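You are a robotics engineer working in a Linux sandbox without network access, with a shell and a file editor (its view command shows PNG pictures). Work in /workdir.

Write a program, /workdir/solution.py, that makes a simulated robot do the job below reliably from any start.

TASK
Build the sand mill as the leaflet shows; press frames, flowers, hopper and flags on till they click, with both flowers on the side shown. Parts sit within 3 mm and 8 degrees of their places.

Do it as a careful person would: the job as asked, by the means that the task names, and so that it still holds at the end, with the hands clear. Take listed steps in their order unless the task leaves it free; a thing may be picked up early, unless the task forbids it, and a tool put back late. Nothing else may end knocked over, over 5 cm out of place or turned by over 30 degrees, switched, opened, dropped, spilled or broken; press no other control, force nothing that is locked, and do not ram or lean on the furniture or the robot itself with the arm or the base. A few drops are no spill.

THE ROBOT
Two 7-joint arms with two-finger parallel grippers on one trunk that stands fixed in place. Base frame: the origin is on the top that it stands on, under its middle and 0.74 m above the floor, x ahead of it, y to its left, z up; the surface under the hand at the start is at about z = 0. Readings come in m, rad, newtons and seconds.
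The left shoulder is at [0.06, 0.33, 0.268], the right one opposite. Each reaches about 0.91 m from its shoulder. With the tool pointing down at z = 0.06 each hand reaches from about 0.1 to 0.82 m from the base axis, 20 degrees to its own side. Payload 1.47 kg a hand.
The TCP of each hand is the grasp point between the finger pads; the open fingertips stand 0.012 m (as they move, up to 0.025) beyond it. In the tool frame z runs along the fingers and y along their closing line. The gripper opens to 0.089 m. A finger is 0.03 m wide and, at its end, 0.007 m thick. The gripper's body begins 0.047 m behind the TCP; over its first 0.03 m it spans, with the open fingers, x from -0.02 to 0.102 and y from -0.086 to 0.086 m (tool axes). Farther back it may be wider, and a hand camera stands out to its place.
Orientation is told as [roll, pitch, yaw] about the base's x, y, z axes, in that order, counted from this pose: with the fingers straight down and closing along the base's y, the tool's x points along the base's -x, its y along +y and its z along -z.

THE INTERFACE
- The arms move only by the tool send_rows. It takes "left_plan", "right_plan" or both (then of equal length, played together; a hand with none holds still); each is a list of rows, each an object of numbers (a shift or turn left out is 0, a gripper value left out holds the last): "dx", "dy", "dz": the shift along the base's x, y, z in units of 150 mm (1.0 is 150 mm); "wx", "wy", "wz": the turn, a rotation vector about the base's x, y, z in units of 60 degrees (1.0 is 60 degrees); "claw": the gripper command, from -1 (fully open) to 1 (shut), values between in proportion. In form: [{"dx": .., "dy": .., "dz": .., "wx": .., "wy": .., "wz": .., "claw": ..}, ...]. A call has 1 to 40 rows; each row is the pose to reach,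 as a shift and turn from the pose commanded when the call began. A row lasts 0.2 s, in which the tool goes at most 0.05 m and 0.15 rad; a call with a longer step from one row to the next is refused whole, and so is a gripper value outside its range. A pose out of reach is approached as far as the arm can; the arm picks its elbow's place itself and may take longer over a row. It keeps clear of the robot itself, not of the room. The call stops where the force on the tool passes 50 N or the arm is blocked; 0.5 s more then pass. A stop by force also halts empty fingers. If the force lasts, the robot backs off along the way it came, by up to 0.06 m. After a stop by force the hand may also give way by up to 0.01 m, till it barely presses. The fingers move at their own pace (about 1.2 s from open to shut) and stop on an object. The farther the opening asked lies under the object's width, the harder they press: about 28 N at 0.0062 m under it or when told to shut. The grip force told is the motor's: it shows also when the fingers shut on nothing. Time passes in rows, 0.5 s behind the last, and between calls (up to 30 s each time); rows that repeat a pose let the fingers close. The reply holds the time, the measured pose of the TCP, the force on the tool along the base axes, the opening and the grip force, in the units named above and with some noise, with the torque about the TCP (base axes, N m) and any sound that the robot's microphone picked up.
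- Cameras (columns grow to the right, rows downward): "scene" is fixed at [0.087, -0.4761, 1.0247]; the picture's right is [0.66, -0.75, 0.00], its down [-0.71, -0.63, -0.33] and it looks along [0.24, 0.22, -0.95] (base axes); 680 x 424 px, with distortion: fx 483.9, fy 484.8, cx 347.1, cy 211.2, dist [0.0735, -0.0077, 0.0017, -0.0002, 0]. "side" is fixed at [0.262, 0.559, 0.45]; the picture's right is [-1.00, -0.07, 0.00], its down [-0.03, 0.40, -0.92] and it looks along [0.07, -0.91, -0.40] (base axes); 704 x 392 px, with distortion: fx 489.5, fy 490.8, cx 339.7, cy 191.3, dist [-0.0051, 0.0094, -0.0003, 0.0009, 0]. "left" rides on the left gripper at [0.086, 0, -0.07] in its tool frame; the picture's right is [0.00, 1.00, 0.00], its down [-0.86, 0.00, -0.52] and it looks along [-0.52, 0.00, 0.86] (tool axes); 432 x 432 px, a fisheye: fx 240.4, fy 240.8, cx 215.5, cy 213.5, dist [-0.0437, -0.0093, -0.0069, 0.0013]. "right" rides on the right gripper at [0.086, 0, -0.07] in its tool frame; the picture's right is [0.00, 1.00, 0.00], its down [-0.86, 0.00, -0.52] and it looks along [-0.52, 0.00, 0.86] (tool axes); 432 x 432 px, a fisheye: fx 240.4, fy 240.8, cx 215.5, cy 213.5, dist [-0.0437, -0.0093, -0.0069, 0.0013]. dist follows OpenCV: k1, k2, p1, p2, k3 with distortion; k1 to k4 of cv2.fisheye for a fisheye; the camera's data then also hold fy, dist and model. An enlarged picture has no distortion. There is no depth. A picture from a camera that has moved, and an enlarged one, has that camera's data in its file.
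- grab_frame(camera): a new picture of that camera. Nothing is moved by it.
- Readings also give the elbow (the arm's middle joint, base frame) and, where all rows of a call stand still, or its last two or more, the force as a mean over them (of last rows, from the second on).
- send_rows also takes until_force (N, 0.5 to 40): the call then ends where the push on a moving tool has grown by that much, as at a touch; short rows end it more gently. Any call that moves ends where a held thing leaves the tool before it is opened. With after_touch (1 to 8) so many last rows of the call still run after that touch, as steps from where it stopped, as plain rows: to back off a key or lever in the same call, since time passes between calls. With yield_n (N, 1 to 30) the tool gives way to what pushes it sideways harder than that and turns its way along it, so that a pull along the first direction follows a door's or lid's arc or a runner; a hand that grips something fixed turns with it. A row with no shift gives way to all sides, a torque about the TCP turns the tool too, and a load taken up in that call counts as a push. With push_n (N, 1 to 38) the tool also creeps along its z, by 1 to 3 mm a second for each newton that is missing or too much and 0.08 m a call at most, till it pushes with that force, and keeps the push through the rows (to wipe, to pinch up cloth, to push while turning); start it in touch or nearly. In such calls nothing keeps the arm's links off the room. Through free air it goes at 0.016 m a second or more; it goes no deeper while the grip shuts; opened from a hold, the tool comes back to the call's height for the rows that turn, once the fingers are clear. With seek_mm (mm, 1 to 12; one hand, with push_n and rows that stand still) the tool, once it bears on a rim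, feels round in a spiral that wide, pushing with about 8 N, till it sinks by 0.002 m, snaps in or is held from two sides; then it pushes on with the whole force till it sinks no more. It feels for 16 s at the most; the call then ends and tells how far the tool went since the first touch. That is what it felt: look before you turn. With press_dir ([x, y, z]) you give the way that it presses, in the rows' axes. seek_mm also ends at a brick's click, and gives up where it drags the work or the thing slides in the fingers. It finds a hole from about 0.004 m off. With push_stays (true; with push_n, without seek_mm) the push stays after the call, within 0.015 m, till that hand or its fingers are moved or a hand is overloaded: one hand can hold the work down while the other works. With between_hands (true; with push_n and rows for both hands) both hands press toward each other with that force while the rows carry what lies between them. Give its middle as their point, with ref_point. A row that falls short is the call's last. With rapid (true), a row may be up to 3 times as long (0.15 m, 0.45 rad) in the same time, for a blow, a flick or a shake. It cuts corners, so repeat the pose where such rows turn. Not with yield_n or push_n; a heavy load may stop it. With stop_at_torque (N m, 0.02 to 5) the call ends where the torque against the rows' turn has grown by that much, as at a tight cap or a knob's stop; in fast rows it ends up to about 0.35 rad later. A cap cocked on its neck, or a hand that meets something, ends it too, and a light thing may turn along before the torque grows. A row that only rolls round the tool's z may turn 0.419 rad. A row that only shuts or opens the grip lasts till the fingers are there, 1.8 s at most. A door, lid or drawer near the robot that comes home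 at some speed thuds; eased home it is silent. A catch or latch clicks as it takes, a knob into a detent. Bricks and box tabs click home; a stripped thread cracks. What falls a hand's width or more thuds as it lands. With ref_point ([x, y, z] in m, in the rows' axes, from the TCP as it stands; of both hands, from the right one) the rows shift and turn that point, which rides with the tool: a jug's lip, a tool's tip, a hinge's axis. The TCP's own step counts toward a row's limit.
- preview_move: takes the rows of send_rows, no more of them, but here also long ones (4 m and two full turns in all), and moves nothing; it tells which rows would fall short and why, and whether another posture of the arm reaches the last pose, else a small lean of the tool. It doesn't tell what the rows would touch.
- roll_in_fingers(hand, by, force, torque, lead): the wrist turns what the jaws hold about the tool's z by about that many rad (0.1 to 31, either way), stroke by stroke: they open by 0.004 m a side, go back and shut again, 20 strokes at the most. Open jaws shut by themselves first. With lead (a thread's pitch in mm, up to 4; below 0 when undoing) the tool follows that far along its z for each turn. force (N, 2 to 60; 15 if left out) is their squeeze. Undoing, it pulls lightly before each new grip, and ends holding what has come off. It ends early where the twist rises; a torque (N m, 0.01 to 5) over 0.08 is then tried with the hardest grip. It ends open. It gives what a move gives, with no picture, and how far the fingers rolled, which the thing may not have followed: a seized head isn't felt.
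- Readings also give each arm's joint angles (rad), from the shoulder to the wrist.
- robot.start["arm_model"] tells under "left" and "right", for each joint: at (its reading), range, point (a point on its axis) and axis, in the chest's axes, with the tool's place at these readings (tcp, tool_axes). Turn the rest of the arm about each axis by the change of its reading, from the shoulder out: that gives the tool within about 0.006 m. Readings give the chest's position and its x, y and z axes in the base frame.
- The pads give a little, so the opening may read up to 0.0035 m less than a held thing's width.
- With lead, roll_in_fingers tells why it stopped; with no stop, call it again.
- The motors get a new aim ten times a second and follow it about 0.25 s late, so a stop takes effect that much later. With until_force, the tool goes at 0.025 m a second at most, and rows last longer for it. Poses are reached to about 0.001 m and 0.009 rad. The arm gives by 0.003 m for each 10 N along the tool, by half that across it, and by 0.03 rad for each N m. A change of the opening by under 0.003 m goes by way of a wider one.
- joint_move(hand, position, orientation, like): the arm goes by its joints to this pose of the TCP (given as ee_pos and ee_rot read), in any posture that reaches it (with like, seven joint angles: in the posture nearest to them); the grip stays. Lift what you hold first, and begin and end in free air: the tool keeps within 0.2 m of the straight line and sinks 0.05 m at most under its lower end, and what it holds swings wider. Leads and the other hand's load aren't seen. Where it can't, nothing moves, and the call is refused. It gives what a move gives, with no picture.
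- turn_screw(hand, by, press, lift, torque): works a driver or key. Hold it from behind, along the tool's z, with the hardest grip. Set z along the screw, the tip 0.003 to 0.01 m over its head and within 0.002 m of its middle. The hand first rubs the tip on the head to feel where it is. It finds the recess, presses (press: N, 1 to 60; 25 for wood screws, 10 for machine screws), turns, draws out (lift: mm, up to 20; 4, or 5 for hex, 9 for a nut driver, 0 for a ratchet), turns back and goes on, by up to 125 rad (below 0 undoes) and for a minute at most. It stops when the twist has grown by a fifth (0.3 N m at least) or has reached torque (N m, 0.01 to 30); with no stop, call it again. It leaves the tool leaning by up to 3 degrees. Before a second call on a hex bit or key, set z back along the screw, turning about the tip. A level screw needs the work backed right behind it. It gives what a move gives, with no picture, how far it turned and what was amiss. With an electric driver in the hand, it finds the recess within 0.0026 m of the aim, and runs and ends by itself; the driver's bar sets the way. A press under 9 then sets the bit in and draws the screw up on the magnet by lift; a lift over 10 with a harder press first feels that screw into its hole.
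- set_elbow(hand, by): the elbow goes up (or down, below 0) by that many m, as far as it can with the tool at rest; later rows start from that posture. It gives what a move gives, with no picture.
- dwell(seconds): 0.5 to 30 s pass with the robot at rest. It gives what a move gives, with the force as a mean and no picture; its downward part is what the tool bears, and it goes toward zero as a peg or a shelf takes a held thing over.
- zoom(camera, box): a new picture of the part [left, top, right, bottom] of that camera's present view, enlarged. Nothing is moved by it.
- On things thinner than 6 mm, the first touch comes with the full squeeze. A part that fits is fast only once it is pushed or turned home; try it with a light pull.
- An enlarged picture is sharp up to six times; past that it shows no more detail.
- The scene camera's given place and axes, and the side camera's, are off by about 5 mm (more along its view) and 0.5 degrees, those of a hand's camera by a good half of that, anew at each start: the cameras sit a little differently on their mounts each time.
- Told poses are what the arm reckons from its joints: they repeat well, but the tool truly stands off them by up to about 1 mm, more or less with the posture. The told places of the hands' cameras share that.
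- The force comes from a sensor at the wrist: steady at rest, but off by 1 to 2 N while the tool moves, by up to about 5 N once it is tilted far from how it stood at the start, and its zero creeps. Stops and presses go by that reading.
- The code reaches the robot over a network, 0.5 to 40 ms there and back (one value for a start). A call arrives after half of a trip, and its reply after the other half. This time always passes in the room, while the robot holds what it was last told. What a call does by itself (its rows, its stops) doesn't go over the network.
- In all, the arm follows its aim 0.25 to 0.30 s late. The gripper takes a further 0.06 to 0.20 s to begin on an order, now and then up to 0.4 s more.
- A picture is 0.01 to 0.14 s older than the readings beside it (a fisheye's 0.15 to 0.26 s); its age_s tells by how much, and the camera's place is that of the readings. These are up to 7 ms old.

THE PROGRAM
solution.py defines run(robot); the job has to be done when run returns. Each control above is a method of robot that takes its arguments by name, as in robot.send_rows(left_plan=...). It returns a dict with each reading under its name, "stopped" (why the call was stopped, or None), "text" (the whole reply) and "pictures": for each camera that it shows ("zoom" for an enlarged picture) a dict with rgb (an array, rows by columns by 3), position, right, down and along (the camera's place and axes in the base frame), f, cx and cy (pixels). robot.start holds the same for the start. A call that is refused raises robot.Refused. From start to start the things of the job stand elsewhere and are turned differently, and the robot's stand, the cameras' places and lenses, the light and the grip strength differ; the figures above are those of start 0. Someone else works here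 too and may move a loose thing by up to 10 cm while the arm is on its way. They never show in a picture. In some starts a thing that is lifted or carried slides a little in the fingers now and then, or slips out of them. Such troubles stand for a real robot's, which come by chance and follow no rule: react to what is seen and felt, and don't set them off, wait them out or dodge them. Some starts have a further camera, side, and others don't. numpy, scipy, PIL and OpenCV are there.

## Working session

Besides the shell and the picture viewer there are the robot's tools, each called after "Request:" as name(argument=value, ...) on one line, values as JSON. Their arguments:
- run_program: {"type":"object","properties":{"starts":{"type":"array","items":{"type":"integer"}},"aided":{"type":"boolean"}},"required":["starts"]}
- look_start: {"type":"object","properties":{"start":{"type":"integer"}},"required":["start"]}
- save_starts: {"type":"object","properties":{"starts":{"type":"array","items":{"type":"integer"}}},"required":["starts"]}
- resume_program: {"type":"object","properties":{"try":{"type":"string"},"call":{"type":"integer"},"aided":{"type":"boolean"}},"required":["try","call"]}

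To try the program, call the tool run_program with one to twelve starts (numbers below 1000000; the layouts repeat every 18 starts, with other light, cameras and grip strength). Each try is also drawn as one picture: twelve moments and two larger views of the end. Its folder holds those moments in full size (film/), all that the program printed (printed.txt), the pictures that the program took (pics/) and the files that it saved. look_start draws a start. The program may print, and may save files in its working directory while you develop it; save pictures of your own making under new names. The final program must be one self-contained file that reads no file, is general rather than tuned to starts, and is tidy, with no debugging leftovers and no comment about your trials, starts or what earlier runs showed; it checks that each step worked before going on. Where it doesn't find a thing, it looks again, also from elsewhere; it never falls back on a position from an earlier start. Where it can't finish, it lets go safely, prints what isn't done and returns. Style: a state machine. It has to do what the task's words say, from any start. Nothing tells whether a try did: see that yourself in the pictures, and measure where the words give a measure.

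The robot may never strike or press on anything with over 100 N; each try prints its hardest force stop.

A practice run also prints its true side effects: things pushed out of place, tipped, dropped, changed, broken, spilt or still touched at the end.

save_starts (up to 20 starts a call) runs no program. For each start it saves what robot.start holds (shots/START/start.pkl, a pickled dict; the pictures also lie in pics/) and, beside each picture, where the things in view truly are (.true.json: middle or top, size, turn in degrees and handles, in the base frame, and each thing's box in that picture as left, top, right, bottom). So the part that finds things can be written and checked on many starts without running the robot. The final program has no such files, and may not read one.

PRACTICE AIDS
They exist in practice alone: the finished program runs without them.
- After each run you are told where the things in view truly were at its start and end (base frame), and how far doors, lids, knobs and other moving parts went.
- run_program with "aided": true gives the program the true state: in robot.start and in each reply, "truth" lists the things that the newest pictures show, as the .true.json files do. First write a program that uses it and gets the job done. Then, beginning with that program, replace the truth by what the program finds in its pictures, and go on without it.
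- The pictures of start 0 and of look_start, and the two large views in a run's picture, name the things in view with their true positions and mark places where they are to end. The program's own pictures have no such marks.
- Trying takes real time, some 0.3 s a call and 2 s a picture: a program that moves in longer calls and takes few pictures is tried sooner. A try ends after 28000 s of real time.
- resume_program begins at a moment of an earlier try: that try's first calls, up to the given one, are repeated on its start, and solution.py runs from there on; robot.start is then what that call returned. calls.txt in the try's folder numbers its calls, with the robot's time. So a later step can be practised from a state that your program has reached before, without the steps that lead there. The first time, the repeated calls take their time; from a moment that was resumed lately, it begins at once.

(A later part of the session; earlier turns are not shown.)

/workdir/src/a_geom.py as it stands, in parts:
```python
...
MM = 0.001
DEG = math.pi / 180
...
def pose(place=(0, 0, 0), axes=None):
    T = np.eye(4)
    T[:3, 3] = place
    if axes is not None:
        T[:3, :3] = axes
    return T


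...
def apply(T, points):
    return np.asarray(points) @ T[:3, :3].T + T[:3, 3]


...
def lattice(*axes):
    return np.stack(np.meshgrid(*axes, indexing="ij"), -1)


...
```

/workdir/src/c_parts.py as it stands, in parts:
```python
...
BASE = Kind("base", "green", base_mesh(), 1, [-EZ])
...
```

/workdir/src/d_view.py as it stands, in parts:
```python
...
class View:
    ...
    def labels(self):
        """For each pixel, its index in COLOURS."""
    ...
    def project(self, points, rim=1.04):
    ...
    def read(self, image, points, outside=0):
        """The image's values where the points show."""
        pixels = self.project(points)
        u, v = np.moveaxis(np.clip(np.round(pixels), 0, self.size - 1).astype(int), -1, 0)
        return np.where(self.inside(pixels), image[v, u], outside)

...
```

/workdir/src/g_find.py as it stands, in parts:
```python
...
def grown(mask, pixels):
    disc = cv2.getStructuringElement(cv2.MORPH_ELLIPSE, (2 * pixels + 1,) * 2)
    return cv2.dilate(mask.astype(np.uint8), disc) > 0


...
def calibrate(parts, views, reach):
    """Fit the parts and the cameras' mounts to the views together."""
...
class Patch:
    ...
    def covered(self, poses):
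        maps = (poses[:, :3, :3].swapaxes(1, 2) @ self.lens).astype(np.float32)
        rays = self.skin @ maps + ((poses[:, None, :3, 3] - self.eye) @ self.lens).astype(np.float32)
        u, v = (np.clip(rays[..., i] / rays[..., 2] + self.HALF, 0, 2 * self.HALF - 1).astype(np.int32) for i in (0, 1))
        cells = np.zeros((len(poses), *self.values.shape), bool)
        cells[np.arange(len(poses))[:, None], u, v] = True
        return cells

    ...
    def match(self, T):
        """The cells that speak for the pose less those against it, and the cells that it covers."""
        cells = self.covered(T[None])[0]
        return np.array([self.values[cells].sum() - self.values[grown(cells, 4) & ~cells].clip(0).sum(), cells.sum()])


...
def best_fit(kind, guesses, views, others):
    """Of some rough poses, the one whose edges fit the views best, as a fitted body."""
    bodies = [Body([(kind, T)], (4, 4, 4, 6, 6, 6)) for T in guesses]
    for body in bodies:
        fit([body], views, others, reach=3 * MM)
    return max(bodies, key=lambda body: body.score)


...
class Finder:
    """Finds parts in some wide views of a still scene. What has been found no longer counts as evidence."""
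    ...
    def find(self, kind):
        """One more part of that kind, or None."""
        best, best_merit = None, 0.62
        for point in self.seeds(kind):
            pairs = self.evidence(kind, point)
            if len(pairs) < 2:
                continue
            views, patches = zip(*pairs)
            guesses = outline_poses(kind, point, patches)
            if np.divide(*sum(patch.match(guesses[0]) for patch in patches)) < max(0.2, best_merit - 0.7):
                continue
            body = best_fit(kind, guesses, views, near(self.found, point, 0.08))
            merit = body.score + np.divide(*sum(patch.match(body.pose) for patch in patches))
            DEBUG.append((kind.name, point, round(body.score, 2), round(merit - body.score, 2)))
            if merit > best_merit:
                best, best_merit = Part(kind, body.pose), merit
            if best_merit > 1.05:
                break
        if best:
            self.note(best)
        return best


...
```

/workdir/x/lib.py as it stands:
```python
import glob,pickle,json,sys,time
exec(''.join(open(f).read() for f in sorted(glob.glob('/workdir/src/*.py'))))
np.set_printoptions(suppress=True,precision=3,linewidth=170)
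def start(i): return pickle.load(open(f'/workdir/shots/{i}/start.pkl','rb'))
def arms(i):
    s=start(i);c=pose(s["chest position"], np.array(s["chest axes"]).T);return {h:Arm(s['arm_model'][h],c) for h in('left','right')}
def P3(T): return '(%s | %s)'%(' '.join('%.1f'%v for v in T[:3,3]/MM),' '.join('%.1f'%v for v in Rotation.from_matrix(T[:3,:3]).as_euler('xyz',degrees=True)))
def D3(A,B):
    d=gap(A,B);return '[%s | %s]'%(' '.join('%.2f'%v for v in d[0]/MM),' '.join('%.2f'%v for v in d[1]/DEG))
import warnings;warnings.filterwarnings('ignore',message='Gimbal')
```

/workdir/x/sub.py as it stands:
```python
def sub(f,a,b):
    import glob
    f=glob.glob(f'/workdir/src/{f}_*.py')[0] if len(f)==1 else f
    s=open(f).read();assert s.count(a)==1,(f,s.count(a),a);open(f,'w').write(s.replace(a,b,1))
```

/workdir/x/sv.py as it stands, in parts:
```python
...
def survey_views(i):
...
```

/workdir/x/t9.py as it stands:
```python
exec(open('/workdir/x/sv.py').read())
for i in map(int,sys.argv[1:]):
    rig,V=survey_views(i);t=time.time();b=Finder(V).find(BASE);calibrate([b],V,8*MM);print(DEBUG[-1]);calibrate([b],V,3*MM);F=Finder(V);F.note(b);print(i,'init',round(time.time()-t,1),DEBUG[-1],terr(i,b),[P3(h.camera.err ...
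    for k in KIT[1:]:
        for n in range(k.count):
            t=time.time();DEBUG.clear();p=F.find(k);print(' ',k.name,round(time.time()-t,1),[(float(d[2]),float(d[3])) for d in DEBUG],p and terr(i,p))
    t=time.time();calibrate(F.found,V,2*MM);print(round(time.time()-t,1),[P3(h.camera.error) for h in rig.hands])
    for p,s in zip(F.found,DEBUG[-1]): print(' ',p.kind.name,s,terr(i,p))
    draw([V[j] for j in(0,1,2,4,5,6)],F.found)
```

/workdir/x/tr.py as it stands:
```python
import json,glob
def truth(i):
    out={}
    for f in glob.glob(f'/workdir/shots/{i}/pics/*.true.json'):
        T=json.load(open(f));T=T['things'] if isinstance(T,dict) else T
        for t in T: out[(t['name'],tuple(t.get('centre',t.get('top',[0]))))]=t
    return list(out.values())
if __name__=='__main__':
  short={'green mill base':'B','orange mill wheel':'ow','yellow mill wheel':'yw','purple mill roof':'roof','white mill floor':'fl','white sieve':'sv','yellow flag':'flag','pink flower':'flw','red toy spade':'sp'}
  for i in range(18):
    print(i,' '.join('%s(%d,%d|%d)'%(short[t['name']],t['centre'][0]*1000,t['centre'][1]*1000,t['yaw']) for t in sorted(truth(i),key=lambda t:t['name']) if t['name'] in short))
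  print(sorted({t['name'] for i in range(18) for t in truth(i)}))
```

```bash
cd /workdir && python3 - <<'EOF'
exec(open('/workdir/x/sub.py').read())
sub('g','''        """The cells that speak for the pose less those against it, and the cells that it covers."""
        cells = self.covered(T[None])[0]
        return np.array([self.values[cells].sum() - self.values[grown(cells, 4) & ~cells].clip(0).sum(), cells.sum()])
''','''        """The cells that speak for the pose, and all that speak."""
        cells = self.covered(T[None])[0]
        inside, around = self.values[cells], self.values[grown(cells, 4) & ~cells]
        return np.array([inside.clip(0).sum(), np.abs(inside).clip(0.1).sum() + around.clip(0).sum()])
''')
sub('g','''        best, best_merit = None, 0.62
''','''        best, best_merit = None, 0.9
''')
sub('g','< max(0.2, best_merit - 0.7)','< max(0.4, best_merit - 0.85)')
sub('g','best_merit > 1.05','best_merit > 1.3')
sub('g','''    return max(bodies, key=lambda body: body.score)
''','''        body.score -= max(0, -apply(body.pose, kind.corners)[:, 2].min() - 2 * MM) / (20 * MM)
    DEBUG.append([(int(math.acos(np.clip(b.pose[2,2],-1,1))/DEG), round(float(b.score),2), b.points) for b in bodies])
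    return max(bodies, key=lambda body: (body.score - 0.3) * body.points)
''')
sub('g','DEBUG.append((kind.name, point, round(body.score, 2), round(merit - body.score, 2)))','DEBUG.append(round(float(merit - body.score), 2))')
sub('x/t9.py','[(float(d[2]),float(d[3])) for d in DEBUG]','DEBUG')
EOF
python3 -m cProfile -o p.prof x/t9.py 10 | head -19; python3 -c "
import pstats;pstats.Stats('p.prof').sort_stats('tottime').print_stats(12)" | tail -18 | cut -c1-150
```

```text
[np.float64(0.72)]
10 init 5.2 [np.float64(0.72)] [-1.3 -0.1 -0. ] yaw -2/-3 tilt 0/0 ['(2.0 2.8 0.1 | -0.3 0.2 0.1)', '(1.4 1.7 -2.2 | -0.5 0.0 -0.4)']
  roof 1.5 [[(1, 0.71, 1629), (179, 0.85, 1337), (0, 0.71, 1631)], 0.93] [-1.1 -0.6 -0.5] yaw -63/117 tilt 179/0
  floor 1.6 [[(179, 0.81, 1727), (0, 0.71, 2027), (111, 0.58, 1734)], 0.86] [-1.3 -0.8 -1.8] yaw -85/95 tilt 179/0
  yellow wheel 1.6 [[(88, 0.58, 1272), (91, 0.51, 1283), (82, 0.44, 1340)], 0.83] [-2.2 -0.6 -2.4] yaw 179/179 tilt 88/90
  orange wheel 1.5 [[(94, 0.71, 1326), (120, 0.45, 1363), (21, 0.12, 1297)], 0.86] [-1.9  2.1 -0.7] yaw 173/175 tilt 94/90
  hopper 1.7 [[(57, 0.75, 1417), (171, 0.57, 854), (60, 0.55, 1353)], 0.94] no truth
  blue frame 1.5 [[(3, 0.69, 1477), (1, 0.68, 1487), (3, 0.68, 1474)], 0.81] [-1.6  1.9  1.3] yaw 0/-90 tilt 3/0
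  blue frame 1.7 [[(1, 0.64, 1485), (1, 0.64, 1485), (1, 0.64, 1486)], 0.67] [-1.   1.7 -1.2] yaw 0/-90 tilt 1/0
  teal frame 2.4 [[(29, 0.19, 1333), (6, 0.26, 1312), (29, 0.18, 1346)], 0.38, [(2, 0.68, 1275), (2, 0.68, 1286), (2, 0.68, 1283)], 0.72] [-1.2 -1.  -0.3] yaw 179/-90 tilt 2/0
  teal frame 4.0 [[(14, 0.23, 1326), (24, 0.2, 1294), (23, 0.23, 1318)], 0.51, [(8, 0.57, 1251), (12, 0.25, 1056), (8, 0.25, 1094)], 0.54, [(9, 0.26, 649), (2, 0.33, 650), (103, 0.22, 568)], 0.41, [(96, 0.39, 1159), (96, 0.42, 1190), (95, 0.39, 1161)], 0.54, [(97, 0.42, 733), (78, 0.32, 916), (99, 0.33, 838)], 0.5] [-1.6  4.4  1.9] yaw 0/-90 tilt 8/0
  sieve 1.4 [[(0, 0.81, 789), (144, 0.36, 601), (155, 0.1, 592)], 0.91] [-0.8 -0.2  1.8] yaw 17/-138 tilt 0/0
  flower 1.6 [[(6, 0.72, 820), (174, 0.73, 763), (12, 0.7, 814)], 0.79] [-0.9 -0.8  0.3] yaw 28/-92 tilt 6/0
  flower 1.6 [[(175, 0.74, 644), (4, 0.74, 693), (10, 0.71, 688)], 0.74] [-1.1 -1.9 -0.3] yaw 31/-90 tilt 4/0
  spade 2.2 [[(13, 0.37, 688), (14, 0.34, 695), (7, 0.32, 708)], 0.44, [(1, 0.64, 671), (1, 0.63, 667), (3, 0.46, 657)], 0.57, [(18, 0.29, 647), (14, 0.37, 672), (15, 0.32, 649)], 0.35] [-0.4 -0.4  1.5] yaw 90/-90 tilt 1/0
  rake 2.5 [[(94, 0.39, 749), (105, 0.36, 806), (96, 0.34, 786)], 0.64, [(1, 0.64, 1152), (2, 0.66, 1175), (7, 0.58, 1154)], 0.53, [(19, 0.3, 525), (17, 0.37, 407), (100, 0.37, 519)], 0.5, [(88, 0.4, 477), (3, 0.38, 352), (96, 0.3, 544)], 0.37] [-0.8 -0.3  3.4] yaw 88/-90 tilt 2/0
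  flag 1.3 [[(90, 0.79, 693), (96, 0.8, 709), (87, 0.51, 624)], 0.61] [-0.5  1.2  3.8] yaw -120/-85 tilt 96/92
  flag 1.4 [[(91, 0.69, 590), (96, 0.6, 635), (80, 0.66, 625)], 0.63] [ 1.   2.3 -0.5] yaw -138/-135 tilt 91/92
7.8 ['(2.0 3.8 -1.5 | -0.2 0.2 0.1)', '(2.2 2.5 -4.3 | -0.5 -0.2 -0.2)']
   Ordered by: internal time
   List reduced from 2538 to 12 due to restriction <12>

   ncalls  tottime  percall  cumtime  percall filename:lineno(function)
    12308    6.227    0.001   11.383    0.001 <string>:423(project)
    91489    3.919    0.000    3.919    0.000 {method 'reduce' of 'numpy.ufunc' objects}
     1140    3.018    0.003    3.944    0.003 <string>:989(covered)
      153    2.829    0.018   16.304    0.107 <string>:1071(<genexpr>)
    16409    2.639    0.000    2.642    0.000 <string>:56(apply)
     2418    2.523    0.001    4.381    0.002 <string>:179(hidden)
       83    2.448    0.029   17.357    0.209 <string>:551(fit)
     2311    1.587    0.001    1.587    0.001 {GaussianBlur}
     2295    1.465    0.001    5.696    0.002 <string>:487(_search)
     2418    1.191    0.000    7.423    0.003 <string>:449(shows)
      456    1.149    0.003   15.900    0.035 <string>:443(read)
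```

```bash
cd /workdir && cat > x/t10.py <<'EOF'
exec(open('/workdir/x/sv.py').read())
pal=np.array([(90,90,90),(0,0,0),(255,255,255),(170,140,110),(0,200,0),(0,220,220),(0,0,255),(150,0,220),(255,120,200),(255,0,0),(255,128,0),(255,255,0)],np.uint8)
rows=[]
for i in (10,20,26,31):
    rig,V=survey_views(i);T={t['name']:t['centre'] for t in truth(i%18)};a=[];b=[]
    for n,js in(('short teal frame',(4,5,6)),('blue toy rake',(0,2,3))):
        for j in js:
            v=V[j];u=np.clip(v.project(np.array(T[n])).astype(int),55,376);s=np.s_[u[1]-40:u[1]+40,u[0]-50:u[0]+50]
            a.append(v.rgb[s]);b.append(pal[v.labels[s]])
    rows+=[np.concatenate(a,1),np.concatenate(b,1)]
cv2.imwrite('m0.png',cv2.resize(np.concatenate(rows)[...,::-1],None,fx=2.4,fy=2.4,interpolation=cv2.INTER_NEAREST))
EOF
python3 x/t10.py
```

```text
(no output)
```

View /workdir/m0.png

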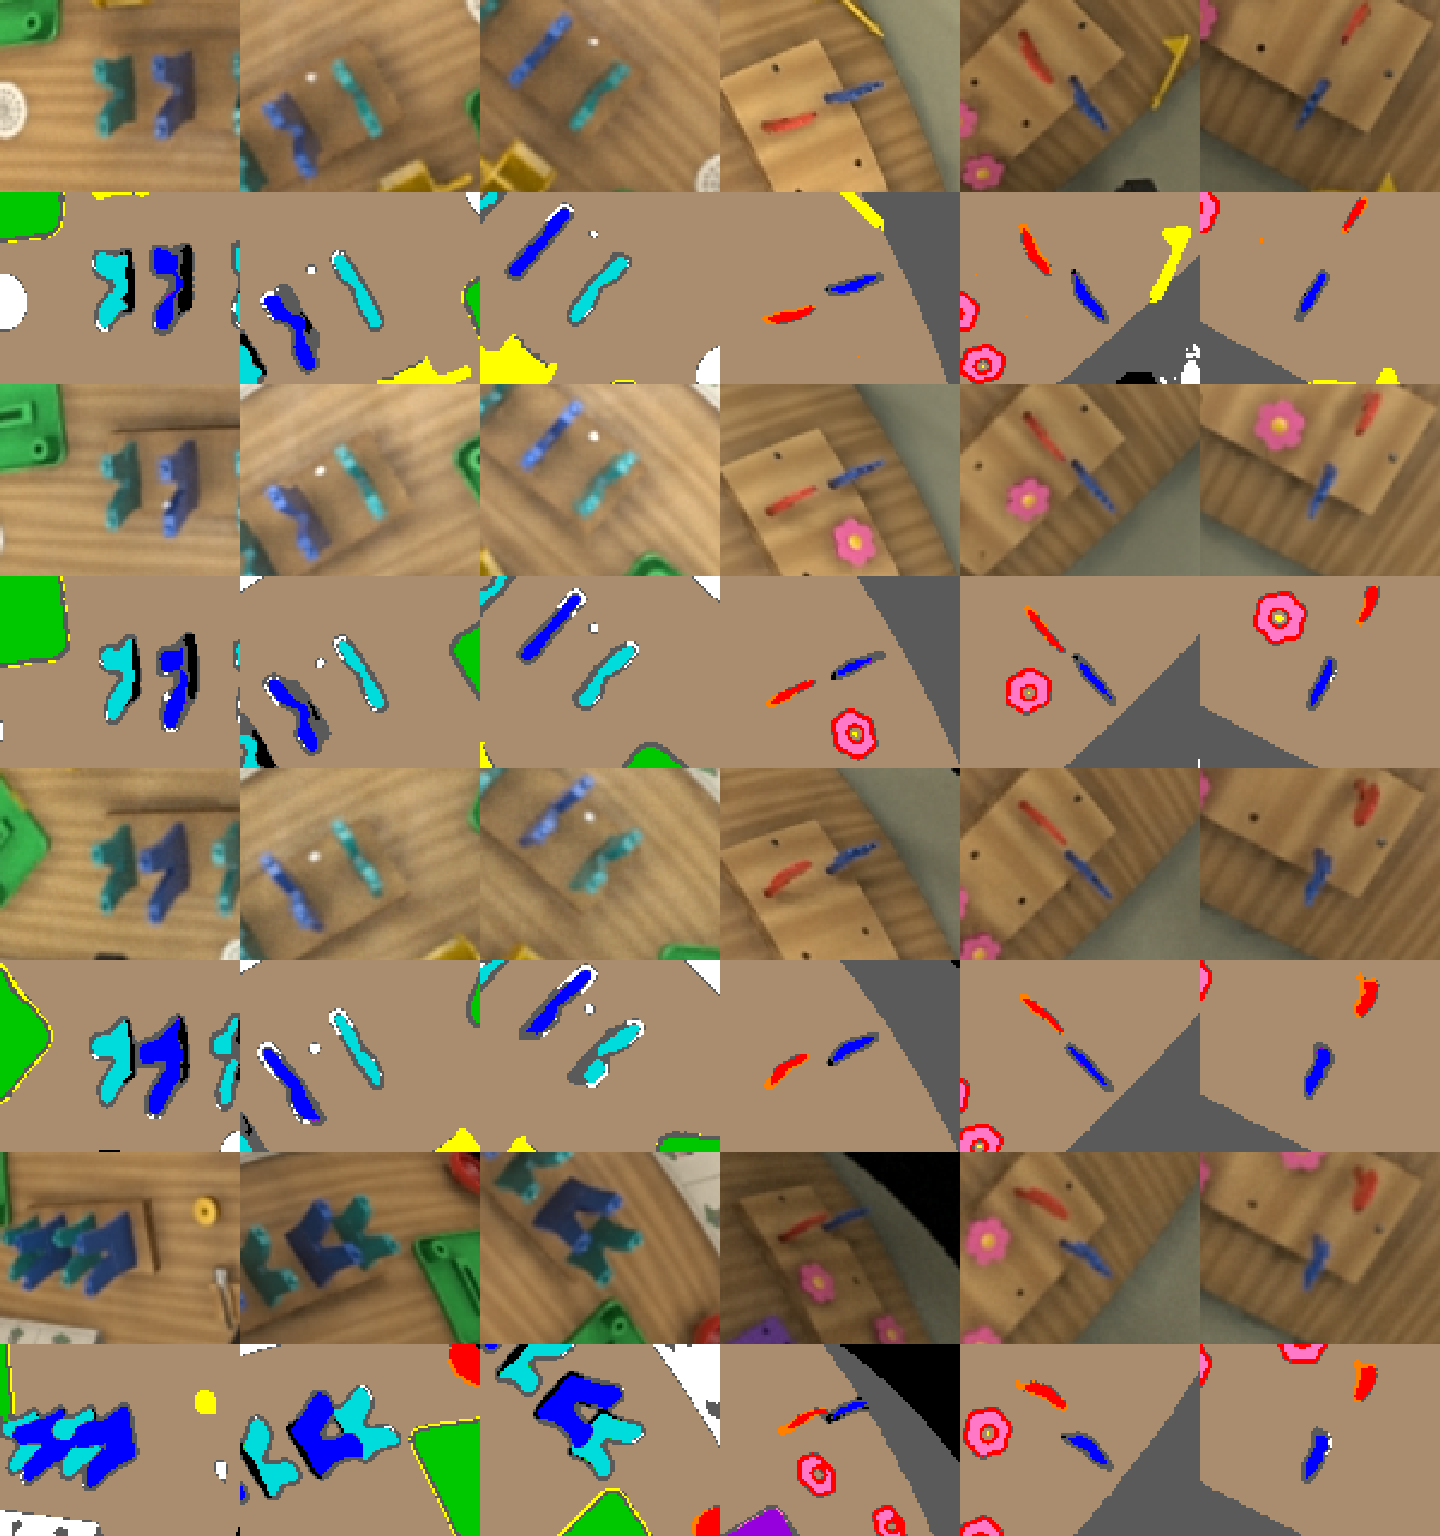

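```bash
cd /workdir && cat > x/t11.py <<'EOF'
exec(open('/workdir/x/sv.py').read())
ims=[]
for i in (0,5,10,20,25,26,31,32):
    rig,V=survey_views(i);b=Finder(V).find(BASE);calibrate([b],V,8*MM)
    sp=np.array([t['centre'] for t in truth(i%18) if 'spade' in t['name']][0])-[0,.033,0]
    xs=np.arange(.11,-.17,-.0007);ys=np.arange(.2,-.08,-.0007)
    P=lattice(xs+sp[0],ys+sp[1],[0.])[:,:,0];P[...,2]=np.where(P[...,1]-sp[1]>.08,.014,.022)
    im=np.mean([cv2.remap(v.rgb,v.project(P).astype(np.float32),None,cv2.INTER_CUBIC) for v in V[:4]],0).astype(np.uint8)
    px=lambda x,y:(int(round((.2-y)/.0007)),int(round((.11-x)/.0007)))
    cv2.rectangle(im,px(.0285,.052),px(-.1405,-.052),(255,0,255),1);cv2.rectangle(im,px(.055+.023,.135+.023),px(.055-.023,.135-.023),(255,0,255),1)
    ims.append(im)
cv2.imwrite('m0.png',np.concatenate([np.concatenate(ims[k:k+4],1) for k in(0,4)])[...,::-1])
EOF
python3 x/t11.py
```

```text
(no output)
```

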